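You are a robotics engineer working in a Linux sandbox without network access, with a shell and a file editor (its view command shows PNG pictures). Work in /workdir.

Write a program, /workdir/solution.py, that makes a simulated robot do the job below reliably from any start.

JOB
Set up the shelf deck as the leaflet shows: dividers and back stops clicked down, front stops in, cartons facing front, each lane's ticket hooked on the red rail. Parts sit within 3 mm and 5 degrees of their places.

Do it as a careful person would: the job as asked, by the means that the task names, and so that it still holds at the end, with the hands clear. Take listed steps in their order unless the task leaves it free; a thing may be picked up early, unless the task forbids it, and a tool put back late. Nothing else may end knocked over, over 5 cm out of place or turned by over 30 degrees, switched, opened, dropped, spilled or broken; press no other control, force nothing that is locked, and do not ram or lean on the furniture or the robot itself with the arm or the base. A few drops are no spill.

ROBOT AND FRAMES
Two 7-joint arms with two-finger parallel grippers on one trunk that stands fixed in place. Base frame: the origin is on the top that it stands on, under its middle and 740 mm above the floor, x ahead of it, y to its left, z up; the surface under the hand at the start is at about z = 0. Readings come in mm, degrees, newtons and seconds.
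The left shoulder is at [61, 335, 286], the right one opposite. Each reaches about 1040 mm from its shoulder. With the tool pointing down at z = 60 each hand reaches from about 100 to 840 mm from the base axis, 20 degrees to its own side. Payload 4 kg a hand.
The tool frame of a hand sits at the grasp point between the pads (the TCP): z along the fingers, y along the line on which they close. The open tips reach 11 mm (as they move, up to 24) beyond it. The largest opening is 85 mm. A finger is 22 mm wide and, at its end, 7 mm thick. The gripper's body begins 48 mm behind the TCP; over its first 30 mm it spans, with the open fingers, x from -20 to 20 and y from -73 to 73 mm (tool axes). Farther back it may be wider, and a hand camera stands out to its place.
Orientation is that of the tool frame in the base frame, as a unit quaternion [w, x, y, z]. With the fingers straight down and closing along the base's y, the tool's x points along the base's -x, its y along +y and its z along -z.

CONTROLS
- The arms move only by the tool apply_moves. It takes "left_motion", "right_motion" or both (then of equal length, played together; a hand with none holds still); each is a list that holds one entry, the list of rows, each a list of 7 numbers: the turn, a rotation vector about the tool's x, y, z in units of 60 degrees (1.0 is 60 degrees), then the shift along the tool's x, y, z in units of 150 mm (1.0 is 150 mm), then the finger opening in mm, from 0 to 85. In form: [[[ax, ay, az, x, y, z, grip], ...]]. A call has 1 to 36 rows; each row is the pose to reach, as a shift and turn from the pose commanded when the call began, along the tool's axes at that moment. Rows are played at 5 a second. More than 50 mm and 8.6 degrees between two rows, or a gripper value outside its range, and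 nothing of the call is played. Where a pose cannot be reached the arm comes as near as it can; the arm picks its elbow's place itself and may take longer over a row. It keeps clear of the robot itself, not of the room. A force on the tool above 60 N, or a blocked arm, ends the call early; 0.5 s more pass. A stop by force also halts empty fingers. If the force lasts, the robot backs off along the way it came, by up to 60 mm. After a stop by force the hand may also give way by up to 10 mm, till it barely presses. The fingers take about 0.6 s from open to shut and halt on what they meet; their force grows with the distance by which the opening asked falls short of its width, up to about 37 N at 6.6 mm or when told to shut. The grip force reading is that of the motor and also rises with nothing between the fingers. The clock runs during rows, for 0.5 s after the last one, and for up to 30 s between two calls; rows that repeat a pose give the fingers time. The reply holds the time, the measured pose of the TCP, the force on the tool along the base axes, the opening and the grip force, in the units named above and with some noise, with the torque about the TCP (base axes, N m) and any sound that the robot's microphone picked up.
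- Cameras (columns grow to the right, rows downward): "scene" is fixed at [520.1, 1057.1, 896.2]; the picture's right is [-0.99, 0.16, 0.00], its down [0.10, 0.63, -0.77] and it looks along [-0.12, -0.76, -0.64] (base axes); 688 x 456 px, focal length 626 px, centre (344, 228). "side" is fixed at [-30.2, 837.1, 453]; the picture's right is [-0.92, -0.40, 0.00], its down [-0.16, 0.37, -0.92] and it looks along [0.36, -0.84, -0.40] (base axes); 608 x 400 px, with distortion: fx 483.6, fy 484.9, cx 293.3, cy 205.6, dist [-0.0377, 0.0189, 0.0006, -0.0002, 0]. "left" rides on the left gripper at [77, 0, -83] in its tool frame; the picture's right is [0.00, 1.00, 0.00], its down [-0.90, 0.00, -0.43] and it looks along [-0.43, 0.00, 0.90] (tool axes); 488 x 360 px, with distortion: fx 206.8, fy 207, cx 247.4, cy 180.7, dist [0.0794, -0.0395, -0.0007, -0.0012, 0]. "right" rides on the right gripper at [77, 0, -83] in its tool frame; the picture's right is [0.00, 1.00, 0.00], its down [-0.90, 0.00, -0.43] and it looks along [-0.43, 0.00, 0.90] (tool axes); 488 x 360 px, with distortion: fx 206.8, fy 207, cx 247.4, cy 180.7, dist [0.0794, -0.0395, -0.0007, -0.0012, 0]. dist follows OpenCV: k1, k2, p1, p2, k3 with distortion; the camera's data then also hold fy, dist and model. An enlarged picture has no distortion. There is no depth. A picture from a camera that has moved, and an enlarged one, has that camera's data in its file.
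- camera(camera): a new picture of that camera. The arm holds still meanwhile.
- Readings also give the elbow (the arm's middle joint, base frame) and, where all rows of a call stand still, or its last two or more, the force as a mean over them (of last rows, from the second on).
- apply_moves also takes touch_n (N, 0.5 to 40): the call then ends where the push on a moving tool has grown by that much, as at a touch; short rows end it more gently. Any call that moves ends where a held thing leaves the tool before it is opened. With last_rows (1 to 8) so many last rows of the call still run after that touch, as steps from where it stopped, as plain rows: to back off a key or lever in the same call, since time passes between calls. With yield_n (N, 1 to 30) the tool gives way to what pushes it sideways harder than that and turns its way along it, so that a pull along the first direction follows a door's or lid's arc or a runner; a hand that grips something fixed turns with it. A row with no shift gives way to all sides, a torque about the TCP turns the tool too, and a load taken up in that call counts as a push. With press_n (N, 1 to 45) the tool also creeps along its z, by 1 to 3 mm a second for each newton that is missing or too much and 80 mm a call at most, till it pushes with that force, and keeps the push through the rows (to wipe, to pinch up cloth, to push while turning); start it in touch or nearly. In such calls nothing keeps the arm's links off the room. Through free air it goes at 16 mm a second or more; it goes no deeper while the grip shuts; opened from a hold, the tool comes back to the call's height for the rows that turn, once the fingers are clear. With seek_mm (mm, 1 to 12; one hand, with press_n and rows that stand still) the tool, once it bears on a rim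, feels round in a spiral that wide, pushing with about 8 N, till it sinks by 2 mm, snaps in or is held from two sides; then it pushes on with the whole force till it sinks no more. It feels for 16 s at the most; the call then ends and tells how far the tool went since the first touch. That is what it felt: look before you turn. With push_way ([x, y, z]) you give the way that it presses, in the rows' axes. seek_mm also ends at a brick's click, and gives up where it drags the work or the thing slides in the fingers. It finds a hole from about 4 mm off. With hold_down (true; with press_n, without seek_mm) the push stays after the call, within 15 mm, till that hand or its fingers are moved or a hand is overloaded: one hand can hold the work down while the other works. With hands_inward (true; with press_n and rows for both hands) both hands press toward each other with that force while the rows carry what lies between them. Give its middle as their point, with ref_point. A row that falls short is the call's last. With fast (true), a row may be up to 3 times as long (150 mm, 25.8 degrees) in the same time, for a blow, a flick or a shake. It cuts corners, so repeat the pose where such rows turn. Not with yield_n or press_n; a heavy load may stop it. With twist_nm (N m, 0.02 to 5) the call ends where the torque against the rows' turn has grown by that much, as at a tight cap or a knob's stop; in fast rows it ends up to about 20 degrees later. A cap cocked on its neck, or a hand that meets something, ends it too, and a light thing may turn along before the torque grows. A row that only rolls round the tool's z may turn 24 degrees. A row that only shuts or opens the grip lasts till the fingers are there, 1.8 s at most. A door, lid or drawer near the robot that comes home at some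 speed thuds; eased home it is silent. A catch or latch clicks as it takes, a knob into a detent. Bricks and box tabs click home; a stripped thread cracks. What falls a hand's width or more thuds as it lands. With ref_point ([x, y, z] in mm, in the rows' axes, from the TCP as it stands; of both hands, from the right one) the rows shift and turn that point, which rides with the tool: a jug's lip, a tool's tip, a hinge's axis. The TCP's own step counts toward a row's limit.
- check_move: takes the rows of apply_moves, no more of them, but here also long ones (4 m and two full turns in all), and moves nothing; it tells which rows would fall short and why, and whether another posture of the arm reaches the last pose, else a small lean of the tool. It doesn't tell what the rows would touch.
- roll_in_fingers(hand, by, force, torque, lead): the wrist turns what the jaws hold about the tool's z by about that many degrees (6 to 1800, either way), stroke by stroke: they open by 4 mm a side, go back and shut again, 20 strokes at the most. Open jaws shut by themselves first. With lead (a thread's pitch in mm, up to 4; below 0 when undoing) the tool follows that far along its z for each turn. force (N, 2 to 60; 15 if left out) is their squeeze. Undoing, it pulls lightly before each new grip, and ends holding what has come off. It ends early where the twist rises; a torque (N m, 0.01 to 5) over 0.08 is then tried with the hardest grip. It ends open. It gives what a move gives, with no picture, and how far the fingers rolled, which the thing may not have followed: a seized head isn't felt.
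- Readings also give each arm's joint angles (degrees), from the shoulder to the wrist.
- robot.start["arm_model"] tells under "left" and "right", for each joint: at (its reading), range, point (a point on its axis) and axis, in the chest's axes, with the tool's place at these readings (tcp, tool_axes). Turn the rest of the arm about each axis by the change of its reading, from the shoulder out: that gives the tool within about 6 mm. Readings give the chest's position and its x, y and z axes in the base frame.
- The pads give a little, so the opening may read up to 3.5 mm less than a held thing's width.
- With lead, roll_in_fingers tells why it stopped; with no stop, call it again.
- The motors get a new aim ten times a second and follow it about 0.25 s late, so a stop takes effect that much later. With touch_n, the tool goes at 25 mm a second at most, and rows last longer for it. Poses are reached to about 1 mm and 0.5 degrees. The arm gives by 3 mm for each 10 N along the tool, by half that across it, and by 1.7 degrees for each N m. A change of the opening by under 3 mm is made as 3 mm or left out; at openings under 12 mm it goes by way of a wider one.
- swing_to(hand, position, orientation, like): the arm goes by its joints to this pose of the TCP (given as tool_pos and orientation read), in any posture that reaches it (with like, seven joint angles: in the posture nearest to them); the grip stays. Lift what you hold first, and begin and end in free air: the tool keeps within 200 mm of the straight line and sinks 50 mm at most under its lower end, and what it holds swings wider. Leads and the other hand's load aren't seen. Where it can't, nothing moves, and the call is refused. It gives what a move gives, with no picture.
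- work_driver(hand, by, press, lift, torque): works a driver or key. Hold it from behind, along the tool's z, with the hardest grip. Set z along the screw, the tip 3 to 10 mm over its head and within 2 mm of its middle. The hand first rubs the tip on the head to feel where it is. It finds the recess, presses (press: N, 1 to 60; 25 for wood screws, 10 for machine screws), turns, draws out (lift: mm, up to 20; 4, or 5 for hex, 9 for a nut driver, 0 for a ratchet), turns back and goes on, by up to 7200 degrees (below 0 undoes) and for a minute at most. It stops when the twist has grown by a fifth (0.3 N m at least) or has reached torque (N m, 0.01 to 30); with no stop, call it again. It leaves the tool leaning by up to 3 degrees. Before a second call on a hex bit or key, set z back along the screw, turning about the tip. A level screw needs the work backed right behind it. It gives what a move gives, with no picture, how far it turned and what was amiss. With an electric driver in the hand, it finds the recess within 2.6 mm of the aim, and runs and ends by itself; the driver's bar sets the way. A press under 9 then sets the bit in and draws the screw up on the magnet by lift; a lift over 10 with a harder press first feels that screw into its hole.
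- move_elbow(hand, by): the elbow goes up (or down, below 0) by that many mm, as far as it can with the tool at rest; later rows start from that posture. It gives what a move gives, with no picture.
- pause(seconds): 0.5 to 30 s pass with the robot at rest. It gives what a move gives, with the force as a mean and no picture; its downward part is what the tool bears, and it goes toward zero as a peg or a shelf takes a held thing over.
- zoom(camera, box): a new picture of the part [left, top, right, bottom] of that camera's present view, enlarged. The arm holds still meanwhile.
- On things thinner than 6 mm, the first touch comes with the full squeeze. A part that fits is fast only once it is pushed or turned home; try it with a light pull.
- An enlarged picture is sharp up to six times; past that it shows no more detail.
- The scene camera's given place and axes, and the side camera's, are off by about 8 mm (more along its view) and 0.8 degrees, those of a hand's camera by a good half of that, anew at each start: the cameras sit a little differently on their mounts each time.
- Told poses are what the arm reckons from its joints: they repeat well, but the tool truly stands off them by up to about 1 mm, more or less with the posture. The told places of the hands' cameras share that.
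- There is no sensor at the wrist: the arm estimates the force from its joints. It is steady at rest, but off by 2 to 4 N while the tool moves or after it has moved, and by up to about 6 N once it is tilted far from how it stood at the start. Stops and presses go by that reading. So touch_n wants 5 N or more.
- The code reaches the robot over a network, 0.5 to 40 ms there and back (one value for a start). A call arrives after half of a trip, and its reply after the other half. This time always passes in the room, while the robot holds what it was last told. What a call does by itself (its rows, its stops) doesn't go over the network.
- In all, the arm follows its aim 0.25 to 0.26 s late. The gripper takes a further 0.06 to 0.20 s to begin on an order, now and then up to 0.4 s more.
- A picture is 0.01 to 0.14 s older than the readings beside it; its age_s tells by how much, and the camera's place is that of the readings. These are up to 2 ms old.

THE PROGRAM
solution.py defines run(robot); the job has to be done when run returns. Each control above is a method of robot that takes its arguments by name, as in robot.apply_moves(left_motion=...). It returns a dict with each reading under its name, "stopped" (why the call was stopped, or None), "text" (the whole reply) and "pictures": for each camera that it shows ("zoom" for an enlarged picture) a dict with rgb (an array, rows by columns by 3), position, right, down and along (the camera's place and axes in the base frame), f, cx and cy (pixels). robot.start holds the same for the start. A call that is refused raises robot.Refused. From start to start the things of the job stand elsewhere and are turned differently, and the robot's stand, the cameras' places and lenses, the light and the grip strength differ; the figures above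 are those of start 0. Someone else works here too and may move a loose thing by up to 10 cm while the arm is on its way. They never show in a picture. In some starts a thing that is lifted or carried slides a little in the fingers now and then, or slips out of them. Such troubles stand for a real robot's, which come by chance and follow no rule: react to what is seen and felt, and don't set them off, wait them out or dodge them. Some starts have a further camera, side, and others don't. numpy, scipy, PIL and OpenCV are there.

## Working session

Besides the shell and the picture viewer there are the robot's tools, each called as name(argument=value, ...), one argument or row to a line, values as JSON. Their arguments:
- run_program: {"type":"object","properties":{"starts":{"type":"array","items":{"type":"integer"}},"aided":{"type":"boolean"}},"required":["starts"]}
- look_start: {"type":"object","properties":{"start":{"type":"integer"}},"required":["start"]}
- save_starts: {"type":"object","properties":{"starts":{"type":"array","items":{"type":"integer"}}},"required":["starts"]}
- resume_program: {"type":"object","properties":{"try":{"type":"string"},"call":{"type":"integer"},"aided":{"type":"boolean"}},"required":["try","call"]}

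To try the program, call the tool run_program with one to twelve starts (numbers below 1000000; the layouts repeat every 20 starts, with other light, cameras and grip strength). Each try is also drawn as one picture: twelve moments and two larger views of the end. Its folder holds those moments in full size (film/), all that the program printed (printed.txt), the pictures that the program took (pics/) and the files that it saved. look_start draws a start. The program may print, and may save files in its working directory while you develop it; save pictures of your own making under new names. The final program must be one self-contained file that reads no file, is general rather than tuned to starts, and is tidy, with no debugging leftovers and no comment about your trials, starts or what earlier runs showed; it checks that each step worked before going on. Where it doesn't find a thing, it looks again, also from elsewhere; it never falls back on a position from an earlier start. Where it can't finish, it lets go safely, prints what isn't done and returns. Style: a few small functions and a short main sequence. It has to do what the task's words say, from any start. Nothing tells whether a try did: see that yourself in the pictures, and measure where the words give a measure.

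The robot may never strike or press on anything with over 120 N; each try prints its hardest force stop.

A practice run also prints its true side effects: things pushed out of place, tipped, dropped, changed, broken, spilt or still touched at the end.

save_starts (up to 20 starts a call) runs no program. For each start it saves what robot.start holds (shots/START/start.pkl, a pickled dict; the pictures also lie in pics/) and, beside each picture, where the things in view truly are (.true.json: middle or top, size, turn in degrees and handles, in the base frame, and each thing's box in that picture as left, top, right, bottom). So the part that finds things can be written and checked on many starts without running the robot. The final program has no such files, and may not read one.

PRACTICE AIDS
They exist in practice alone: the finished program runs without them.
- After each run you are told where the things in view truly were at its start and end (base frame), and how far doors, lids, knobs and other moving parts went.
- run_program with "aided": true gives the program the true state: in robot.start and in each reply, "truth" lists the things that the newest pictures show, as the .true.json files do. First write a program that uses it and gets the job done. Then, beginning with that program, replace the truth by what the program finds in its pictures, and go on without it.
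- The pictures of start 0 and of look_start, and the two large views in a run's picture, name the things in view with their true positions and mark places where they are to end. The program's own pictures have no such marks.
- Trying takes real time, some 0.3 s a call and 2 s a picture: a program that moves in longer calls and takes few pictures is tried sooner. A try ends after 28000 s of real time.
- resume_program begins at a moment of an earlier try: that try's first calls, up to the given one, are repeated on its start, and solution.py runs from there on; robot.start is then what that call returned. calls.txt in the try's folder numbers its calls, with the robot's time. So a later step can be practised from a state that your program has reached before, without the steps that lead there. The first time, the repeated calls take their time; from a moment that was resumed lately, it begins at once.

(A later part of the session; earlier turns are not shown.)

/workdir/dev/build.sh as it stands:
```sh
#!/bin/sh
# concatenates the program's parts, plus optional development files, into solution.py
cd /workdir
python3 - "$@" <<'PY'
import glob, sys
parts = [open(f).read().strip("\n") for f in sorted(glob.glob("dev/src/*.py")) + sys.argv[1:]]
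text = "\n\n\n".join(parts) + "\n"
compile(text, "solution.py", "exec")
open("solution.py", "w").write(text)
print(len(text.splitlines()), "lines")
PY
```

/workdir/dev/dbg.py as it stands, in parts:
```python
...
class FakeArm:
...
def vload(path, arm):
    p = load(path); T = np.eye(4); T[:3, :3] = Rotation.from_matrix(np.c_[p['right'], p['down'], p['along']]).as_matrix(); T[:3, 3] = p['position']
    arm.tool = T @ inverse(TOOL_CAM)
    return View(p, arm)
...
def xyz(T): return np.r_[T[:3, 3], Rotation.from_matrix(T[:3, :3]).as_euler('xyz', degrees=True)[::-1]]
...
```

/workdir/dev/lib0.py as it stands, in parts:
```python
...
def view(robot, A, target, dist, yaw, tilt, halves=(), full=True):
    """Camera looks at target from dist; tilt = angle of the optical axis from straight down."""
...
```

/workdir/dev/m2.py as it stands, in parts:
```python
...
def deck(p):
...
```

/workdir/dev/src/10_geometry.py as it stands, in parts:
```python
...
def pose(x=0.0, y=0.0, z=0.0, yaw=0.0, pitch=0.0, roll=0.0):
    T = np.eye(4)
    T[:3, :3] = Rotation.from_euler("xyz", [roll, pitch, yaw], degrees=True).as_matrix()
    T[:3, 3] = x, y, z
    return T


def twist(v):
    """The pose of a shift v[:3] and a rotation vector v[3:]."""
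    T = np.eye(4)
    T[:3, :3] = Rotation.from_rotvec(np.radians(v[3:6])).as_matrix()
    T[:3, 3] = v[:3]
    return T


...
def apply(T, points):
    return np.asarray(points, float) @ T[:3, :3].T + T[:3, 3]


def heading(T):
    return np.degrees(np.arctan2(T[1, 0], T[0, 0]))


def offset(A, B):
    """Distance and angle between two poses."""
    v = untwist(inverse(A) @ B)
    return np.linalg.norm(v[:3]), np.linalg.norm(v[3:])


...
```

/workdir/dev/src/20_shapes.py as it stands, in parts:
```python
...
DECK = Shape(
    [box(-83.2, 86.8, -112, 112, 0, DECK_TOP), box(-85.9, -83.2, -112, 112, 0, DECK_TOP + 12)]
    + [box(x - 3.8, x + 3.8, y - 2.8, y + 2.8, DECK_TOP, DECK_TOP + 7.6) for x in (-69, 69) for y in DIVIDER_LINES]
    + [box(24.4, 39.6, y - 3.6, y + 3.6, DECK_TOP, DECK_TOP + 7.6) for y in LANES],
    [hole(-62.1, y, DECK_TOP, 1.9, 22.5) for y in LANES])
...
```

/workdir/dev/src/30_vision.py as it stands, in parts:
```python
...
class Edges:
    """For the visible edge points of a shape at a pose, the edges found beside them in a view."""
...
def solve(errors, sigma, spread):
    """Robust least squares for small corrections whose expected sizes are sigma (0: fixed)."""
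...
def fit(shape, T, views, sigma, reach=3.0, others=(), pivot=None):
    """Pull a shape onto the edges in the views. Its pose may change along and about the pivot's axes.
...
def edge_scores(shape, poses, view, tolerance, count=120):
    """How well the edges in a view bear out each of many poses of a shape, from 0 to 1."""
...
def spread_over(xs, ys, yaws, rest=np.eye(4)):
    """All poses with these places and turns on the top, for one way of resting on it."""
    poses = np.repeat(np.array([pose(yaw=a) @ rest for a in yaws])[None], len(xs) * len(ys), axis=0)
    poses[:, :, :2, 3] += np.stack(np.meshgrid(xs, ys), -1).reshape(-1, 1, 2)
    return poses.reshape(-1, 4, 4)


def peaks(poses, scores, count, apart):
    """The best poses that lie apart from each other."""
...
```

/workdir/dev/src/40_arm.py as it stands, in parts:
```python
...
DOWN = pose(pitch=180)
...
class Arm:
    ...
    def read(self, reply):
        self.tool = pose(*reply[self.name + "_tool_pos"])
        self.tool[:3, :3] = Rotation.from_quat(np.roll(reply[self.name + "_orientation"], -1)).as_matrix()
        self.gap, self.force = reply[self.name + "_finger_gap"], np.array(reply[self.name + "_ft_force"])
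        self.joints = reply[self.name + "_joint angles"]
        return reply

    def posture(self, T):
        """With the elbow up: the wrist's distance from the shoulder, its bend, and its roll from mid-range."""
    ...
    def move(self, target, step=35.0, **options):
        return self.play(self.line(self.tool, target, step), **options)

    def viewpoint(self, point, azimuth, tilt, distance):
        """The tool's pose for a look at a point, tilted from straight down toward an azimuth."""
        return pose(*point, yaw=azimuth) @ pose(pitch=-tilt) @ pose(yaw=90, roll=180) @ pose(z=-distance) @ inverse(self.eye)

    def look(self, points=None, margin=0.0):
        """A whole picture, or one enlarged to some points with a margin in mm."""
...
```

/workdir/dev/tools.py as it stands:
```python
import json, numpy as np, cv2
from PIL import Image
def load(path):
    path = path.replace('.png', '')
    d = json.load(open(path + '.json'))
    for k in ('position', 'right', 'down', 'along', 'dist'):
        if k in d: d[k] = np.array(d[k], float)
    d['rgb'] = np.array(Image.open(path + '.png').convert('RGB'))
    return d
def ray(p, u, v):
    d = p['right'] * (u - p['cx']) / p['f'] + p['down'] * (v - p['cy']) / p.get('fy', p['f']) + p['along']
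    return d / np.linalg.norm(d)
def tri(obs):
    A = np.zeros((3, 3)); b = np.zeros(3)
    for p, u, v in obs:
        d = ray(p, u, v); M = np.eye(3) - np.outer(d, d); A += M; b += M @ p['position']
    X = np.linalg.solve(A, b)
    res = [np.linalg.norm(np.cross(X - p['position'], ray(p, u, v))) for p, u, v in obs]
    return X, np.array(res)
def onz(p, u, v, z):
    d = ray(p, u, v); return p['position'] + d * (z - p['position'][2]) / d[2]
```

View /workdir/view/a.png

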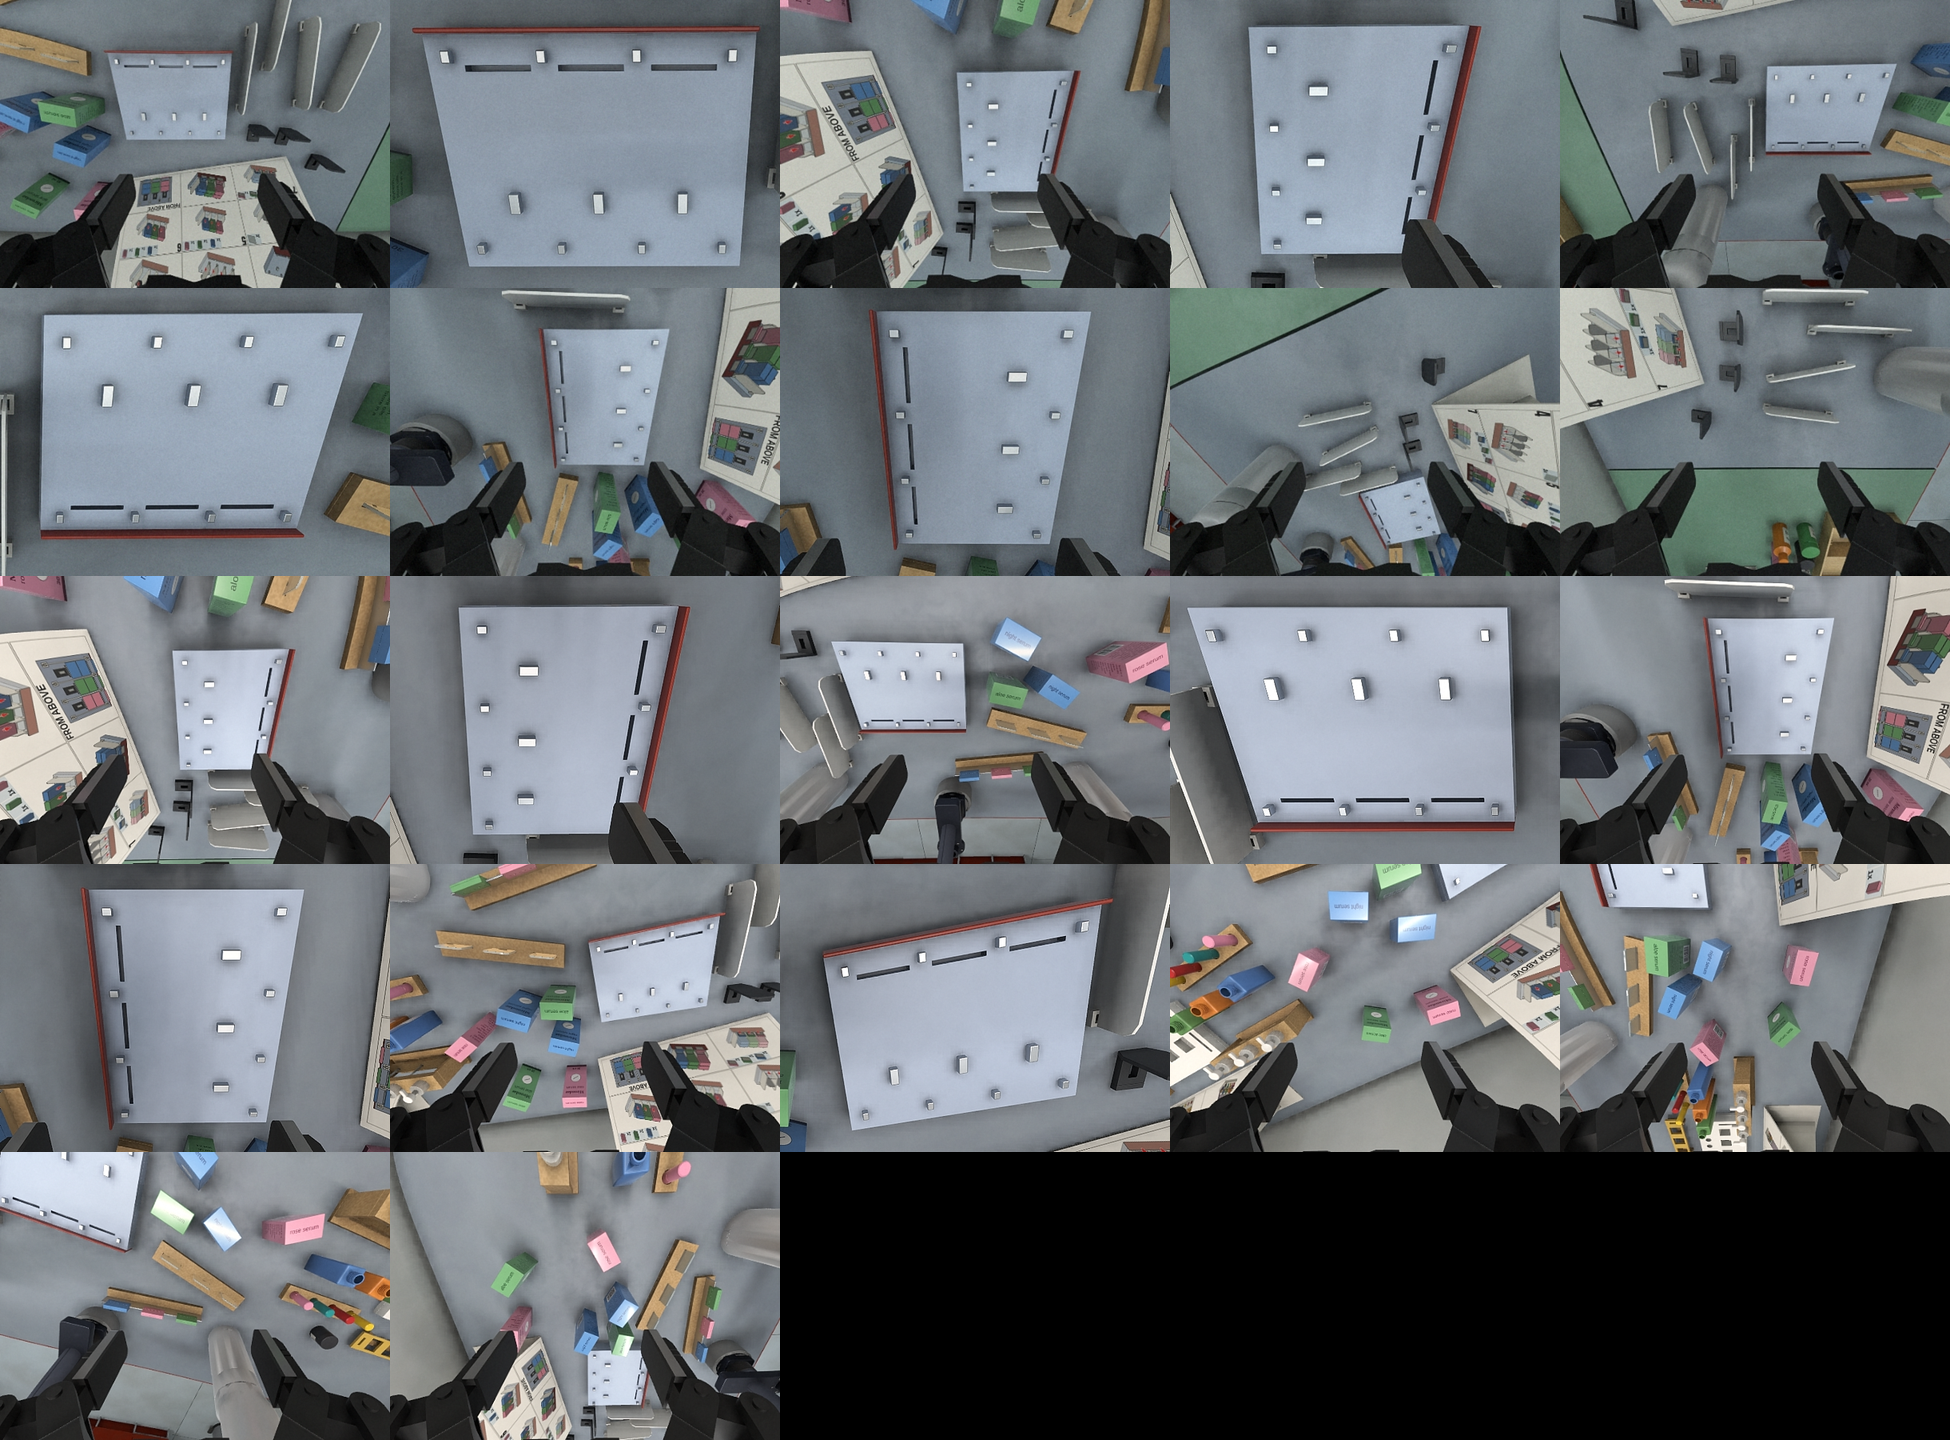

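```bash
cd /workdir; head -8 runs/009_start3/printed.txt; cat > dev/t4.py <<'EOF'
import sys; sys.path.insert(0,'dev')
from dbg import *
def around(T, radius, step, turn=0, turn_step=4):
    d=np.arange(-radius,radius+0.1,step)
    return spread_over(T[0,3]+d,T[1,3]+d,heading(T)+np.arange(-turn,turn+0.1,turn_step))
def calib(arm, views, deck):
    edges=[]
    for v in views:
        P=around(deck,20,4)
        T=P[edge_scores(DECK,P,v,4).argmax()]
        T,q=fit(DECK,T,[v],[10,10,10,1,1,1],6)
        edges.append(Edges(DECK,T,v,0.7))
        print('  view',round(q,2),xyz(T),edges[-1].errors(T).std().round(2))
    def errors(x):
        return np.concatenate([e.errors(deck@twist(x[6:]),e.view.told@twist(x[:6])) for e in edges])
    sigma=np.array([6,6,6,.6,.6,.6,20,20,.3,.05,.05,3])
    x=np.zeros(12)
    for spread in (10,2,.3):
        x=x+solve(lambda d: errors(x+d),sigma,spread)
    print('mount',x[:6],'deck',xyz(deck@twist(x[6:])),'rms',[e.errors(deck@twist(x[6:]),e.view.told@twist(x[:6])).std().round(2) for e in edges])
    arm.mount=twist(x[:6]); return deck@twist(x[6:])
if __name__=='__main__':
    fs=sorted(glob.glob('runs/009_start3/pics/*_zoom.png'))
    for name,f in (('l',fs[:4]),('r',fs[4:])):
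        arm=FakeArm(); V=[vload(p,arm) for p in f]
        t=time.time(); D=calib(arm,V,pose(300,71)); print(time.time()-t)
        for v in V: T,q=fit(DECK,D,[v],[1,1,1,.2,.2,.2],1.5); print(xyz(T),q)
EOF
python3 dev/t4.py
```

```text
right [ 400. -330.  320.] off [0.5 0.4] post [485.3  76.2  89.2] [-39.3, 7.5, -44.1, 98.4, 5.4, 76.0, 84.3] None 2.1
left [310. 120. 300.] off [0.3 0.1] post [ 462.1   72.3 -139.2] [12.4, 5.1, -29.7, 103.3, 2.7, 72.2, 137.1] None 0.9
deck [299.9  70.8   0. ] 0.2766411971508063 0.9381443298969072
left [359.9  20.8 220. ] off [0.4 0.4] post [497.9  62.1 -43.6] [34.1, 22.6, -16.1, 96.1, 6.9, 62.5, 37.8] None 2.0
left [319.9 200.8 280. ] off [1.3 0.4] post [421.6  68.2  27.4] [26.2, -0.5, 0.2, 112.6, -0.3, 67.6, -25.8] None 1.8
left [279.9  80.8 220. ] off [0.9 0.4] post [415.2  57.1 139.3] [43.2, 9.7, -5.8, 113.5, 1.1, 56.9, -139.9] None 1.9
left [330. 420. 280.] off [2.2 0.4] post [414.9  68.2  52.5] [9.0, -1.7, 26.6, 113.2, 1.2, 68.3, -52.8] None 1.7
left [340. 360. 280.] off [0.6 0.2] post [413.6  68.2 -95.1] [17.1, -2.2, 22.7, 113.8, 1.2, 68.2, 95.1] None 3.4
  view 0.94 [300.18  70.73   1.88   0.24   0.14   0.21] 0.32
  view 0.95 [303.13  67.43   2.38   0.2    0.2    0.02] 0.33
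  view 0.95 [307.06  70.17   2.84   0.18   0.08  -0.19] 0.29
  view 0.93 [303.08  73.6    2.48   0.23  -0.09  -0.02] 0.39
mount [ 1.99  0.83  3.21 -0.18 -0.38  0.12] deck [303.26  70.53   0.03  -0.04   0.01   0.02] rms [np.float64(0.32), np.float64(0.37), np.float64(0.32), np.float64(0.4)]
0.738037109375
[303.25  70.48  -0.17  -0.03  -0.03  -0.05] 0.9278350515463918
[303.24  70.78  -0.05  -0.08  -0.08   0.2 ] 0.948509485094851
[303.21  70.42  -0.08  -0.1    0.26   0.1 ] 0.9483568075117371
[303.15  70.43   0.09  -0.04   0.2   -0.2 ] 0.9338235294117647
  view 0.93 [310.85  70.43   5.24   0.13  -0.43   0.5 ] 0.37
  view 0.94 [304.38  78.61   7.39   0.17   0.48   0.32] 0.32
  view 0.94 [296.29  71.21   5.42   0.02   0.43  -0.27] 0.39
  view 0.94 [301.55  63.6    4.37   0.05  -0.12  -0.43] 0.36
mount [ 4.82 -1.28  5.69  0.1   0.43  0.23] deck [303.61  70.92  -0.02   0.07   0.01   0.03] rms [np.float64(0.42), np.float64(0.4), np.float64(0.48), np.float64(0.39)]
0.7327291965484619
[303.51  71.23  -0.24   0.13   0.1    0.42] 0.9615384615384616
[303.76  70.8    0.34   0.14   0.38  -0.17] 0.9360824742268041
[303.64  70.44  -0.26  -0.    -0.06  -0.17] 0.9387254901960784
[303.66  71.2   -0.39   0.02  -0.1    0.07] 0.9393939393939394
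```

```bash
cd /workdir; cat > dev/ex6.py <<'EOF'
import pickle, time


def run(robot):
    np.set_printoptions(precision=1, suppress=True, linewidth=200)
    arms = Arm(robot, "left"), Arm(robot, "right")
    L, R = arms

    def go(arm, T):
        t = time.time()
        r = arm.move(T)
        print(arm.name, T[:3, 3], "off", np.array(offset(arm.tool, T)), "post", np.array(arm.posture(T)), arm.joints, r["stopped"], round(time.time() - t, 1))

    def at(x, y, z, yaw):
        return pose(x, y, z, yaw) @ DOWN

    go(R, at(400, -330, 320, -60))
    go(L, at(330, 120, 300, 0))
    v = L.look()
    P = spread_over(np.arange(150, 520, 8), np.arange(-100, 400, 8), np.arange(-20, 21, 4))
    sc = edge_scores(DECK, P, v, 8)
    deck, q = max((fit(DECK, T, [v], [10, 10, 10, 1, 1, 5], 8) for T in peaks(P, sc, 2, 30)), key=lambda r: r[1])
    deck = pose(*deck[:2, 3], 0, heading(deck))
    print("deck", deck[:3, 3], heading(deck), q)
    pts = apply(deck, DECK.corners)
    L.look(pts, 15)
    for x, y, z, yaw, zoom in [(60, -30, 220, 90, 1), (20, 130, 280, 180, 1), (-20, 0, 220, 270, 1), (10, 330, 280, 250, 0), (30, 290, 280, 100, 0)]:
        go(L, deck @ at(x, y, z, yaw)); L.look()
        if zoom: L.look(pts, 25)
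    go(L, at(330, 420, 320, 90))
    for x, y, z, yaw, zoom in [(100, -300, 300, -40, 0), (0, -130, 280, -10, 1), (-20, 0, 220, -90, 1), (150, -220, 300, -90, 0), (-70, -240, 300, -160, 0),
                               (20, -130, 280, 180, 1), (60, -30, 220, 90, 1), (70, -340, 300, 110, 0)]:
        go(R, deck @ at(x, y, z, yaw)); R.look()
        if zoom: R.look(pts, 25)
    r = R.read(robot.move_elbow(hand="right", by=150))
    print(r["text"])
    go(R, at(400, -330, 320, -90))
    go(L, L.viewpoint(apply(deck, [300, 0, 130]), 5, 62, 480))
    L.look()
    L.look([apply(deck, [300, 0, 130])], 200)
EOF
sh dev/build.sh dev/ex6.py
```

```text
466 lines
```

run_program(
  starts=[0,1,2,4,5,6,7,8,9,10],
)

```text
start 0: the program ran to its end; ended at 55 s after 45 calls; force stops 0; side effects: none; picture: runs/010_start0/film.png
truly, at the start (base frame, mm): front stop middle [304.0, -169.0, 28.0], turned -76.0 degrees; serum carton middle [538.0, -181.0, 50.0], turned -91.0 degrees; serum carton middle [613.0, -150.0, 50.0], turned -68.0 degrees; price ticket middle [199.0, -210.0, 39.0], turned -103.0 degrees; front stop middle [323.0, -244.0, 28.0], turned -76.0 degrees; serum carton middle [431.0, -123.0, 50.0], turned -97.0 degrees; serum carton middle [561.0, -275.0, 50.0], turned -96.0 degrees; price ticket middle [181.0, -286.0, 39.0], turned -103.0 degrees; front stop middle [343.0, -320.0, 28.0], turned -76.0 degrees; serum carton middle [415.0, -251.0, 50.0], turned -73.0 degrees; serum carton middle [498.0, -48.0, 50.0], turned -72.0 degrees; price ticket middle [217.0, -134.0, 39.0], turned -103.0 degrees; lane divider middle [229.0, 238.0, 29.0], turned -106.0 degrees; lane divider middle [223.0, 304.0, 29.0], turned -94.0 degrees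; lane divider middle [310.0, 345.0, 29.0], turned -90.0 degrees; lane divider middle [267.0, 406.0, 29.0], turned -107.0 degrees
truly, at the end (base frame, mm): front stop middle [304.0, -169.0, 28.0], turned -76.0 degrees; serum carton middle [538.0, -181.0, 50.0], turned -91.0 degrees; serum carton middle [613.0, -150.0, 50.0], turned -68.0 degrees; price ticket middle [199.0, -210.0, 39.0], turned -103.0 degrees; front stop middle [323.0, -244.0, 28.0], turned -76.0 degrees; serum carton middle [431.0, -123.0, 50.0], turned -97.0 degrees; serum carton middle [561.0, -275.0, 50.0], turned -96.0 degrees; price ticket middle [181.0, -286.0, 39.0], turned -103.0 degrees; front stop middle [343.0, -320.0, 28.0], turned -76.0 degrees; serum carton middle [415.0, -251.0, 50.0], turned -73.0 degrees; serum carton middle [498.0, -48.0, 50.0], turned -72.0 degrees; price ticket middle [217.0, -134.0, 39.0], turned -103.0 degrees; lane divider middle [229.0, 238.0, 29.0], turned -106.0 degrees; lane divider middle [223.0, 304.0, 29.0], turned -94.0 degrees; lane divider middle [310.0, 345.0, 29.0], turned -90.0 degrees; lane divider middle [267.0, 406.0, 29.0], turned -107.0 degrees
68.7  23.2] [27.4, 6.1, 6.5, 105.4, -0.8, 68.1, -20.7] None 2.1
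left [337.9  72.2 220. ] off [1.1 0.3] post [453.6  59.1 133.9] [52.1, 15.3, 11.8, 106.0, -3.5, 59.2, -129.5] None 2.0
left [365.9 402.4 280. ] off [1.3 0.3] post [435.9  68.2  58. ] [16.2, 2.6, 31.8, 109.6, -1.7, 68.4, -54.3] None 1.8
left [386.1 362.5 280. ] off [0.1 0.2] post [446.1  68.4 -84.4] [11.2, 4.6, 18.6, 107.2, -1.5, 68.5, 87.7] None 3.9
left [330. 420. 320.] off [0.3 0.3] post [ 445.    75.9 -107.4] [5.7, -3.9, 23.0, 107.6, 1.4, 75.7, 106.8] None 0.9
right [ 459.8 -227.1  300. ] off [0.8 0.3] post [527.9  75.  125.4] [-27.2, 26.6, -63.0, 88.8, 23.9, 79.2, 102.8] None 1.3
right [358.7 -57.7 280. ] off [0.8 0.3] post [509.9  71.1 127.8] [-2.5, 29.3, -68.7, 92.8, 27.7, 77.5, 100.1] None 1.2
right [337.9  72.2 220. ] off [0.9 0.2] post [551.1  66.9  35. ] [31.6, 33.9, -39.1, 84.2, 22.1, 69.5, 16.8] None 1.9
right [ 509.3 -146.7  300. ] off [0.8 0.2] post [587.1  79.7  67.8] [-1.3, 29.8, -40.1, 75.0, 19.0, 81.8, 52.5] None 1.7
right [ 289.4 -168.1  300. ] off [0.6 0.3] post [432.   72.1 -15.2] [-0.1, -2.2, -33.4, 109.8, -1.1, 71.7, -12.5] None 1.9
right [378.7 -57.6 280. ] off [1.  0.4] post [522.   71.9 -40.4] [14.7, 20.6, -35.7, 90.7, 12.0, 72.8, -51.7] None 1.2
right [418.1  42.7 220. ] off [0.7 0.3] post [ 576.2   69.5 -135.9] [38.6, 33.0, -12.4, 78.3, 7.3, 69.7, -141.2] None 2.2
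right [ 430.  -267.2  300. ] off [1.7 0.2] post [498.6  73.4 -79.8] [2.6, 10.2, -8.0, 96.8, 1.4, 73.0, -80.7] None 1.6
clock: 44.6
left_tool_pos: [329.8, 419.8, 319.9]
left_orientation: [-0.001, 0.708, -0.706, 0.0]
left_ft_force: [0.1, -0.3, 1.0]
left_torque: [0.02, -0.23, -0.06]
left_finger_gap: 85.1
left_gripper_force: 0.0
left_joint angles: [5.7, -3.8, 22.9, 107.6, 1.5, 75.8, 106.7]
left_elbow: [35.0, 338.1, 705.8]
right_tool_pos: [428.6, -267.2, 299.3]
right_orientation: [-0.001, 0.821, -0.571, 0.001]
right_ft_force: [-0.4, -1.4, -0.1]
right_torque: [0.14, -0.05, 0.0]
right_finger_gap: 85.1
right_gripper_force: 0.1
right_joint angles: [2.8, 10.2, -8.0, 96.8, 1.5, 73.0, -80.8]
right_elbow: [134.0, -332.2, 700.1]
right hand out of reach, approached as far as the arm can: row 1
chest position: [-0.0, 0.2, 285.9]
chest axes: [[1.0, 0.0, 0.0], [0.0, 1.0, 0.0], [0.0, 0.0, 1.0]]
right [ 400. -330.  320.] off [0.8 0.2] post [485.8  76.1  89.3] [-16.5, 5.7, -18.0, 98.5, 1.7, 76.2, 88.3] None 3.8
left [346.4  47.3 333.5] off [1.3 0.3] post [437.3  63.7 -86.3] [45.5, 5.2, -27.3, 108.5, 42.5, 65.1, 84.3] None 2.4

start 1: the program ran to its end; ended at 40 s after 44 calls; force stops 0; side effects: none; picture: runs/010_start1/film.png
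truly, at the start (base frame, mm): front stop middle [225.0, -63.0, 28.0], turned -58.0 degrees; serum carton middle [406.0, -242.0, 50.0], turned -102.0 degrees; serum carton middle [566.0, -106.0, 50.0], turned -111.0 degrees; price ticket middle [131.0, -68.0, 39.0], turned -89.0 degrees; front stop middle [266.0, -129.0, 28.0], turned -58.0 degrees; serum carton middle [413.0, 6.0, 50.0], turned -93.0 degrees; serum carton middle [470.0, -204.0, 50.0], turned -68.0 degrees; price ticket middle [133.0, -146.0, 39.0], turned -89.0 degrees; front stop middle [307.0, -195.0, 28.0], turned -58.0 degrees; serum carton middle [406.0, -80.0, 50.0], turned -73.0 degrees; serum carton middle [485.0, 11.0, 50.0], turned -91.0 degrees; price ticket middle [129.0, 10.0, 39.0], turned -89.0 degrees; lane divider middle [274.0, 327.0, 29.0], turned -81.0 degrees; lane divider middle [258.0, 391.0, 29.0], turned -93.0 degrees; lane divider middle [304.0, 448.0, 29.0], turned -99.0 degrees; lane divider middle [300.0, 517.0, 29.0], turned -84.0 degrees
truly, at the end (base frame, mm): front stop middle [225.0, -63.0, 28.0], turned -58.0 degrees; serum carton middle [406.0, -242.0, 50.0], turned -102.0 degrees; serum carton middle [566.0, -106.0, 50.0], turned -111.0 degrees; price ticket middle [131.0, -68.0, 39.0], turned -89.0 degrees; front stop middle [266.0, -129.0, 28.0], turned -58.0 degrees; serum carton middle [413.0, 6.0, 50.0], turned -93.0 degrees; serum carton middle [470.0, -204.0, 50.0], turned -68.0 degrees; price ticket middle [133.0, -146.0, 39.0], turned -89.0 degrees; front stop middle [307.0, -195.0, 28.0], turned -58.0 degrees; serum carton middle [406.0, -80.0, 50.0], turned -73.0 degrees; serum carton middle [485.0, 11.0, 50.0], turned -91.0 degrees; price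 ticket middle [129.0, 10.0, 39.0], turned -89.0 degrees; lane divider middle [274.0, 327.0, 29.0], turned -81.0 degrees; lane divider middle [258.0, 391.0, 29.0], turned -93.0 degrees; lane divider middle [304.0, 448.0, 29.0], turned -99.0 degrees; lane divider middle [300.0, 517.0, 29.0], turned -84.0 degrees
7.4, -175.4] None 0.6
left [333.4 167.2 220. ] off [ 65.4 127.9] post [401.8  56.6 121.2] [79.0, 68.5, 128.0, 104.8, -55.8, 117.4, -175.7] None 0.6
left [366.2 496.9 280. ] off [362.8 148.6] post [459.7  68.8  41.5] [78.8, 68.3, 128.1, 105.6, -55.9, 117.1, -175.4] None 0.6
left [385.9 456.8 280. ] off [63.5 12.3] post [ 460.7   68.8 -101.1] [36.3, 67.0, 132.7, 108.9, -50.1, 117.5, -175.4] None 1.7
left [330. 420. 320.] off [0.9 0.2] post [ 444.4   76.  -107.6] [34.4, 59.3, 136.6, 108.2, -41.0, 115.9, -170.7] None 0.8
right [ 450.8 -133.8  300. ] off [1.6 0.5] post [543.6  76.  112.2] [30.2, 18.1, 4.6, 86.1, -1.2, 75.6, 113.8] None 1.4
right [352.3  37.  280. ] off [0.8 0.4] post [560.3  74.8 117.4] [47.3, 23.5, -5.8, 81.7, 1.9, 75.0, 116.5] None 1.3
right [333.4 167.2 220. ] off [143.5  79. ] post [619.7  74.9  27.8] [47.4, 23.6, -5.6, 81.7, 1.8, 74.9, 115.5] None 0.7
right [501.5 -54.2 300. ] off [0.6 0. ] post [612.8  82.4  56.9] [40.0, 29.8, 14.6, 68.2, -7.2, 82.9, 63.1] None 2.1
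right [281.3 -72.4 300. ] off [0.4 0.7] post [470.4  72.4 -30.7] [66.6, 5.1, 18.7, 102.9, -1.1, 72.1, -28.3] None 1.7
right [372.3  36.9 280. ] off [1.4 0.4] post [570.8  75.8 -50.7] [64.6, 26.0, 24.3, 79.7, -11.0, 76.9, -40.6] None 1.0
right [413.1 136.5 220. ] off [122.4  89.9] post [ 635.4   77.2 -143.9] [64.7, 25.9, 24.3, 79.9, -10.9, 76.8, -40.6] None 0.7
right [ 420.5 -173.6  300. ] off [1.2 0.3] post [508.4  73.9 -94.7] [58.3, 14.5, 45.2, 95.1, -10.9, 74.8, -81.6] None 1.8
clock: 30.2
left_tool_pos: [329.9, 419.0, 320.1]
left_orientation: [0.0, -0.706, 0.708, -0.001]
left_ft_force: [0.5, -1.4, 0.9]
left_torque: [0.42, 0.13, -0.05]
left_finger_gap: 85.1
left_gripper_force: 0.1
left_joint angles: [34.4, 59.3, 136.6, 108.1, -41.0, 115.9, -170.8]
left_elbow: [369.9, 138.0, 496.9]
right_tool_pos: [419.8, -173.1, 299.2]
right_orientation: [-0.002, 0.818, -0.576, -0.001]
right_ft_force: [2.3, 0.6, 2.6]
right_torque: [-0.13, 0.44, 0.15]
right_finger_gap: 85.1
right_gripper_force: 0.1
right_joint angles: [58.4, 14.5, 45.2, 95.1, -10.9, 74.8, -81.5]
right_elbow: [124.0, -240.0, 692.1]
right hand out of reach, approached as far as the arm can: row 1
chest position: [0.1, -0.0, 285.8]
chest axes: [[1.0, 0.0, 0.0], [0.0, 1.0, 0.0], [0.0, 0.0, 1.0]]
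right [ 400. -330.  320.] off [0.5 0.2] post [481.5  76.1  89.3] [27.1, 4.5, 30.0, 100.0, -2.2, 76.2, 93.4] None 3.5
left [341.8 136.7 333.6] off [1.5 0.3] post [378.5  60.8 -91. ] [99.5, 76.1, 156.5, 121.8, -57.7, 101.8, -142.5] None 2.6

start 2: the program ran to its end; ended at 55 s after 45 calls; force stops 0; side effects: none; picture: runs/010_start2/film.png
truly, at the start (base frame, mm): front stop middle [292.0, -139.0, 28.0], turned -82.0 degrees; serum carton middle [380.0, -343.0, 50.0], turned -80.0 degrees; serum carton middle [598.0, -152.0, 50.0], turned -119.0 degrees; price ticket middle [175.0, -136.0, 39.0], turned -101.0 degrees; front stop middle [302.0, -217.0, 28.0], turned -82.0 degrees; serum carton middle [403.0, -123.0, 50.0], turned -103.0 degrees; serum carton middle [586.0, -257.0, 50.0], turned -82.0 degrees; price ticket middle [159.0, -213.0, 39.0], turned -101.0 degrees; front stop middle [313.0, -294.0, 28.0], turned -82.0 degrees; serum carton middle [501.0, -212.0, 50.0], turned -66.0 degrees; serum carton middle [516.0, -64.0, 50.0], turned -95.0 degrees; price ticket middle [190.0, -60.0, 39.0], turned -101.0 degrees; lane divider middle [222.0, 250.0, 29.0], turned -82.0 degrees; lane divider middle [284.0, 302.0, 29.0], turned -89.0 degrees; lane divider middle [281.0, 352.0, 29.0], turned -80.0 degrees; lane divider middle [306.0, 435.0, 29.0], turned -99.0 degrees
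truly, at the end (base frame, mm): front stop middle [292.0, -139.0, 28.0], turned -82.0 degrees; serum carton middle [380.0, -343.0, 50.0], turned -80.0 degrees; serum carton middle [598.0, -152.0, 50.0], turned -119.0 degrees; price ticket middle [175.0, -136.0, 39.0], turned -101.0 degrees; front stop middle [302.0, -217.0, 28.0], turned -82.0 degrees; serum carton middle [403.0, -123.0, 50.0], turned -103.0 degrees; serum carton middle [586.0, -257.0, 50.0], turned -82.0 degrees; price ticket middle [159.0, -213.0, 39.0], turned -101.0 degrees; front stop middle [313.0, -294.0, 28.0], turned -82.0 degrees; serum carton middle [501.0, -212.0, 50.0], turned -66.0 degrees; serum carton middle [516.0, -64.0, 50.0], turned -95.0 degrees; price ticket middle [190.0, -60.0, 39.0], turned -101.0 degrees; lane divider middle [222.0, 250.0, 29.0], turned -82.0 degrees; lane divider middle [284.0, 302.0, 29.0], turned -89.0 degrees; lane divider middle [281.0, 352.0, 29.0], turned -80.0 degrees; lane divider middle [306.0, 435.0, 29.0], turned -99.0 degrees
[452.8  68.6  23.4] [27.4, 5.3, 5.0, 106.2, -0.3, 68.3, -21.9] None 2.2
left [326.4  70.1 220. ] off [0.8 0.2] post [447.9  58.7 134.5] [51.8, 14.2, 9.3, 107.5, -2.5, 58.6, -131.1] None 2.3
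left [359.  399.9 280. ] off [1.6 0.4] post [431.   68.2  57.3] [16.0, 1.9, 30.8, 110.2, -1.3, 68.4, -54.1] None 1.7
left [378.7 359.7 280. ] off [0.6 0.4] post [440.8  68.4 -84.9] [12.6, 3.8, 19.6, 108.0, -1.4, 68.7, 88.0] None 3.5
left [330. 420. 320.] off [1.1 0.4] post [ 445.3   76.  -107.5] [7.1, -3.9, 24.4, 107.7, 1.5, 75.9, 106.5] None 1.0
right [ 444.1 -230.8  300. ] off [0.3 0.3] post [514.1  74.2 124.4] [-12.5, 16.4, -35.5, 91.9, 9.9, 75.0, 115.2] None 1.0
right [345.4 -60.1 280. ] off [0.7 0.2] post [500.4  70.6 125.7] [8.6, 18.9, -46.4, 95.2, 14.2, 71.9, 111.8] None 1.4
right [326.4  70.1 220. ] off [0.9 0.3] post [543.7  66.2  32.9] [40.5, 30.0, -24.6, 86.0, 13.2, 67.1, 22.0] None 1.8
right [ 494.7 -151.2  300. ] off [1.5 0.2] post [573.5  78.4  66.6] [7.9, 24.5, -22.0, 78.7, 8.9, 78.4, 59.8] None 1.5
right [ 274.6 -169.5  300. ] off [0.7 0.2] post [423.2  72.2 -18. ] [15.4, -4.1, -19.3, 111.5, -1.6, 72.3, -14.7] None 1.9
right [365.4 -60.2 280. ] off [0.6 0.4] post [512.   71.3 -42.4] [25.4, 16.8, -21.3, 93.2, 6.7, 71.3, -48.4] None 1.1
right [406.2  39.5 220. ] off [0.6 0.5] post [ 566.3   68.4 -137.7] [46.2, 30.7, -0.7, 81.3, 0.1, 68.0, -136.9] None 2.3
right [ 413.8 -270.6  300. ] off [1.9 0.3] post [484.9  72.9 -80.8] [14.1, 7.6, 5.7, 99.8, -1.0, 72.6, -78.9] None 1.7
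clock: 44.9
left_tool_pos: [329.4, 419.6, 319.5]
left_orientation: [0.001, 0.71, -0.705, 0.001]
left_ft_force: [-1.3, -1.5, -0.8]
left_torque: [0.31, -0.21, 0.21]
left_finger_gap: 85.1
left_gripper_force: 0.1
left_joint angles: [7.1, -3.8, 24.3, 107.6, 1.5, 75.9, 106.4]
left_elbow: [36.0, 339.0, 705.9]
right_tool_pos: [412.1, -270.8, 299.4]
right_orientation: [-0.002, 0.816, -0.578, -0.001]
right_ft_force: [0.5, 1.7, -0.3]
right_torque: [-0.31, 0.03, 0.1]
right_finger_gap: 85.1
right_gripper_force: 0.0
right_joint angles: [14.2, 7.6, 5.7, 99.8, -1.0, 72.6, -78.9]
right_elbow: [116.0, -321.1, 702.8]
right hand out of reach, approached as far as the arm can: row 1
chest position: [-0.1, -0.1, 285.7]
chest axes: [[1.0, 0.0, 0.0], [0.0, 1.0, 0.0], [0.0, 0.0, 1.0]]
right [ 400. -330.  320.] off [0.6 0.5] post [484.5  76.2  89.1] [-2.2, 4.9, -2.6, 99.0, 0.6, 76.3, 89.9] None 3.8
left [335.3  40.5 334. ] off [1.7 0.5] post [438.9  65.  -84.4] [46.1, 5.3, -29.8, 108.8, 43.2, 66.5, 81.9] None 2.5

start 4: the program ran to its end; ended at 56 s after 45 calls; force stops 0; side effects: none; picture: runs/010_start4/film.png
truly, at the start (base frame, mm): front stop middle [318.0, -139.0, 28.0], turned -80.0 degrees; serum carton middle [413.0, -283.0, 50.0], turned -83.0 degrees; serum carton middle [552.0, -224.0, 50.0], turned -112.0 degrees; price ticket middle [197.0, -196.0, 39.0], turned -104.0 degrees; front stop middle [331.0, -216.0, 28.0], turned -80.0 degrees; serum carton middle [422.0, -121.0, 50.0], turned -90.0 degrees; serum carton middle [470.0, -253.0, 50.0], turned -92.0 degrees; price ticket middle [178.0, -271.0, 39.0], turned -104.0 degrees; front stop middle [345.0, -293.0, 28.0], turned -80.0 degrees; serum carton middle [410.0, -205.0, 50.0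], turned -86.0 degrees; serum carton middle [486.0, -80.0, 50.0], turned -93.0 degrees; price ticket middle [216.0, -120.0, 39.0], turned -104.0 degrees; lane divider middle [271.0, 239.0, 29.0], turned -96.0 degrees; lane divider middle [250.0, 293.0, 29.0], turned -96.0 degrees; lane divider middle [316.0, 348.0, 29.0], turned -96.0 degrees; lane divider middle [291.0, 442.0, 29.0], turned -75.0 degrees
truly, at the end (base frame, mm): front stop middle [318.0, -139.0, 28.0], turned -80.0 degrees; serum carton middle [413.0, -283.0, 50.0], turned -83.0 degrees; serum carton middle [552.0, -224.0, 50.0], turned -112.0 degrees; price ticket middle [197.0, -196.0, 39.0], turned -104.0 degrees; front stop middle [331.0, -216.0, 28.0], turned -80.0 degrees; serum carton middle [422.0, -121.0, 50.0], turned -90.0 degrees; serum carton middle [470.0, -253.0, 50.0], turned -92.0 degrees; price ticket middle [178.0, -271.0, 39.0], turned -104.0 degrees; front stop middle [345.0, -293.0, 28.0], turned -80.0 degrees; serum carton middle [410.0, -205.0, 50.0], turned -86.0 degrees; serum carton middle [486.0, -80.0, 50.0], turned -93.0 degrees; price ticket middle [216.0, -120.0, 39.0], turned -104.0 degrees; lane divider middle [271.0, 239.0, 29.0], turned -96.0 degrees; lane divider middle [250.0, 293.0, 29.0], turned -96.0 degrees; lane divider middle [316.0, 348.0, 29.0], turned -96.0 degrees; lane divider middle [291.0, 442.0, 29.0], turned -75.0 degrees
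[452.8  68.6  24.1] [25.1, 5.3, 2.5, 106.2, -0.2, 68.3, -22.6] None 2.0
left [327.7  69.3 220. ] off [0.4 0.4] post [449.   58.8 135. ] [47.8, 14.6, 4.4, 106.7, -1.0, 59.1, -133.0] None 2.0
left [356.9 399.4 280. ] off [2.5 0.6] post [429.3  68.2  57.9] [12.3, 1.1, 26.9, 111.2, -0.8, 68.0, -55.9] None 1.9
left [377.  359.4 280. ] off [0.8 0.1] post [439.4  68.3 -84.2] [10.2, 3.2, 16.8, 108.6, -1.1, 68.4, 86.7] None 3.7
left [330. 420. 320.] off [0.7 0.2] post [ 445.1   76.  -107.5] [4.6, -3.7, 21.9, 107.6, 1.4, 75.7, 107.1] None 0.9
right [ 448.5 -230.4  300. ] off [1.6 0.4] post [517.5  74.4 125.1] [-13.1, 17.3, -36.8, 91.3, 10.9, 75.0, 114.6] None 1.0
right [348.  -60.7 280. ] off [1.8 0.3] post [501.5  70.6 126.6] [7.7, 19.5, -47.6, 94.7, 14.9, 72.7, 112.0] None 1.3
right [327.7  69.3 220. ] off [0.6 0.2] post [543.6  66.1  33.7] [39.8, 30.0, -25.5, 86.2, 13.5, 66.8, 22.5] None 1.9
right [ 498.3 -150.3  300. ] off [1.1 0.2] post [576.4  78.7  67.3] [7.4, 25.0, -22.9, 77.9, 9.5, 78.9, 60.0] None 1.6
right [ 278.3 -170.8  300. ] off [0.2 0.3] post [424.6  72.2 -16.7] [14.7, -3.7, -19.8, 111.3, -1.1, 72.1, -14.1] None 1.8
right [368.  -60.6 280. ] off [0.9 0.1] post [513.3  71.3 -41.5] [24.7, 17.0, -21.8, 92.6, 6.5, 71.7, -47.5] None 1.2
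right [407.8  39.5 220. ] off [0.7 0.2] post [ 567.2   68.5 -136.9] [46.1, 30.9, -0.8, 80.9, 0.5, 68.3, -136.7] None 2.2
right [ 418.6 -270.5  300. ] off [1.8 0.3] post [488.5  73.  -80.1] [13.3, 8.6, 5.1, 98.8, -1.2, 72.6, -77.7] None 1.6
clock: 45.0
left_tool_pos: [330.2, 420.1, 319.4]
left_orientation: [0.001, -0.706, 0.708, 0.001]
left_ft_force: [-1.1, 0.4, 0.0]
left_torque: [-0.06, -0.35, 0.02]
left_finger_gap: 85.1
left_gripper_force: 0.0
left_joint angles: [4.6, -3.6, 21.8, 107.6, 1.4, 75.8, 107.0]
left_elbow: [36.1, 338.0, 706.0]
right_tool_pos: [418.6, -270.9, 298.3]
right_orientation: [-0.002, 0.82, -0.572, -0.002]
right_ft_force: [-0.6, 0.6, -1.0]
right_torque: [0.15, -0.19, 0.03]
right_finger_gap: 85.1
right_gripper_force: 0.0
right_joint angles: [13.3, 8.6, 5.1, 98.8, -1.1, 72.6, -77.7]
right_elbow: [123.1, -320.9, 702.0]
right hand out of reach, approached as far as the arm can: row 1
chest position: [0.1, 0.0, 285.8]
chest axes: [[1.0, 0.0, 0.0], [0.0, 1.0, 0.0], [0.0, 0.0, 1.0]]
right [ 400. -330.  320.] off [1.1 0.3] post [484.5  76.1  89.1] [-3.7, 5.1, -4.1, 98.9, 0.5, 76.3, 89.3] None 3.8
left [336.6  43.  334.3] off [1.2 0.1] post [438.2  64.9 -84.8] [45.5, 5.2, -29.3, 108.4, 42.7, 66.3, 83.0] None 2.7

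start 5: the program ran to its end; ended at 56 s after 45 calls; force stops 0; side effects: none; picture: runs/010_start5/film.png
truly, at the start (base frame, mm): front stop middle [330.0, -177.0, 28.0], turned -97.0 degrees; serum carton middle [396.0, -342.0, 50.0], turned -95.0 degrees; serum carton middle [586.0, -186.0, 50.0], turned -66.0 degrees; price ticket middle [178.0, -130.0, 39.0], turned -70.0 degrees; front stop middle [320.0, -255.0, 28.0], turned -97.0 degrees; serum carton middle [424.0, -105.0, 50.0], turned -67.0 degrees; serum carton middle [472.0, -249.0, 50.0], turned -118.0 degrees; price ticket middle [205.0, -203.0, 39.0], turned -70.0 degrees; front stop middle [311.0, -332.0, 28.0], turned -97.0 degrees; serum carton middle [396.0, -211.0, 50.0], turned -81.0 degrees; serum carton middle [493.0, -37.0, 50.0], turned -94.0 degrees; price ticket middle [151.0, -57.0, 39.0], turned -70.0 degrees; lane divider middle [233.0, 235.0, 29.0], turned -104.0 degrees; lane divider middle [272.0, 306.0, 29.0], turned -89.0 degrees; lane divider middle [330.0, 347.0, 29.0], turned -90.0 degrees; lane divider middle [196.0, 386.0, 29.0], turned -89.0 degrees
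truly, at the end (base frame, mm): front stop middle [330.0, -177.0, 28.0], turned -97.0 degrees; serum carton middle [396.0, -342.0, 50.0], turned -95.0 degrees; serum carton middle [586.0, -186.0, 50.0], turned -66.0 degrees; price ticket middle [178.0, -130.0, 39.0], turned -70.0 degrees; front stop middle [320.0, -255.0, 28.0], turned -97.0 degrees; serum carton middle [424.0, -105.0, 50.0], turned -67.0 degrees; serum carton middle [472.0, -249.0, 50.0], turned -118.0 degrees; price ticket middle [205.0, -203.0, 39.0], turned -70.0 degrees; front stop middle [311.0, -332.0, 28.0], turned -97.0 degrees; serum carton middle [396.0, -211.0, 50.0], turned -81.0 degrees; serum carton middle [493.0, -37.0, 50.0], turned -94.0 degrees; price ticket middle [151.0, -57.0, 39.0], turned -70.0 degrees; lane divider middle [233.0, 235.0, 29.0], turned -104.0 degrees; lane divider middle [272.0, 306.0, 29.0], turned -89.0 degrees; lane divider middle [330.0, 347.0, 29.0], turned -90.0 degrees; lane divider middle [196.0, 386.0, 29.0], turned -89.0 degrees
3  68.7  22.6] [25.6, 6.1, 4.4, 105.3, -0.7, 68.5, -20.7] None 2.2
left [333.1  73.  220. ] off [0.4 0.4] post [450.2  58.9 133.6] [48.5, 14.7, 6.7, 106.7, -1.8, 59.0, -130.6] None 2.2
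left [365.  402.8 280. ] off [0.7 0.2] post [435.6  68.3  57.2] [12.7, 2.3, 28.0, 109.7, -1.3, 68.1, -53.9] None 1.8
left [384.8 362.7 280. ] off [0.6 0.2] post [445.3  68.4 -85.2] [8.7, 4.4, 15.8, 107.3, -1.2, 68.5, 88.0] None 3.9
left [330. 420. 320.] off [0.2 0.3] post [ 445.2   76.  -107.5] [2.8, -3.6, 20.6, 107.4, 1.0, 75.9, 107.6] None 1.0
right [ 451.4 -227.7  300. ] off [0.9 0.3] post [521.6  74.6 124.5] [-27.8, 25.2, -62.6, 90.0, 22.5, 78.8, 102.4] None 1.2
right [352.4 -57.1 280. ] off [1.6 0.4] post [506.7  70.9 126.5] [-2.4, 27.8, -68.4, 94.0, 26.8, 76.4, 99.6] None 1.3
right [333.1  73.  220. ] off [0.2 0.4] post [549.5  66.7  33.8] [32.3, 33.7, -38.5, 84.5, 21.3, 69.4, 15.9] None 2.0
right [ 501.8 -148.   300. ] off [1.4 0.1] post [581.2  79.1  66.9] [-1.5, 28.9, -39.7, 76.3, 18.2, 81.1, 52.4] None 1.8
right [ 281.7 -166.7  300. ] off [0.7 0.1] post [428.7  72.1 -17.1] [0.5, -2.9, -33.2, 110.3, -1.7, 72.1, -13.4] None 2.0
right [372.4 -57.2 280. ] off [0.7 0.5] post [518.5  71.7 -41.7] [14.8, 20.3, -36.4, 91.3, 12.4, 73.0, -53.7] None 1.2
right [413.   42.6 220. ] off [1.6 0.4] post [ 573.1   69.2 -137. ] [38.6, 32.3, -13.1, 79.4, 7.5, 68.8, -142.4] None 2.0
right [ 421.2 -267.5  300. ] off [1.8 0.6] post [492.1  73.2 -80.8] [2.6, 8.9, -7.9, 98.2, 0.9, 72.8, -81.3] None 1.7
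clock: 45.8
left_tool_pos: [330.4, 419.8, 319.9]
left_orientation: [0.002, 0.707, -0.707, 0.002]
left_ft_force: [0.9, -0.9, -0.4]
left_torque: [0.21, 0.08, 0.12]
left_finger_gap: 85.2
left_gripper_force: 0.1
left_joint angles: [2.9, -3.5, 20.5, 107.4, 1.0, 76.0, 107.4]
left_elbow: [36.9, 337.1, 706.1]
right_tool_pos: [419.5, -267.8, 300.3]
right_orientation: [-0.002, 0.816, -0.579, -0.001]
right_ft_force: [-1.4, 2.3, 1.2]
right_torque: [-0.34, -0.28, -0.13]
right_finger_gap: 85.2
right_gripper_force: 0.0
right_joint angles: [2.7, 8.9, -7.9, 98.2, 1.0, 72.8, -81.5]
right_elbow: [125.0, -332.1, 701.9]
right hand out of reach, approached as far as the arm can: row 1
chest position: [-0.0, -0.0, 285.7]
chest axes: [[1.0, 0.0, 0.0], [0.0, 1.0, 0.0], [0.0, 0.0, 1.0]]
right [ 400. -330.  320.] off [0.9 0.3] post [485.9  76.2  89.2] [-15.3, 5.5, -16.5, 98.7, 1.5, 76.1, 88.8] None 3.8
left [342.2  44.2 334.1] off [1.3 0.3] post [438.4  64.3 -85.6] [43.5, 5.4, -30.5, 108.2, 42.7, 65.9, 83.5] None 2.4

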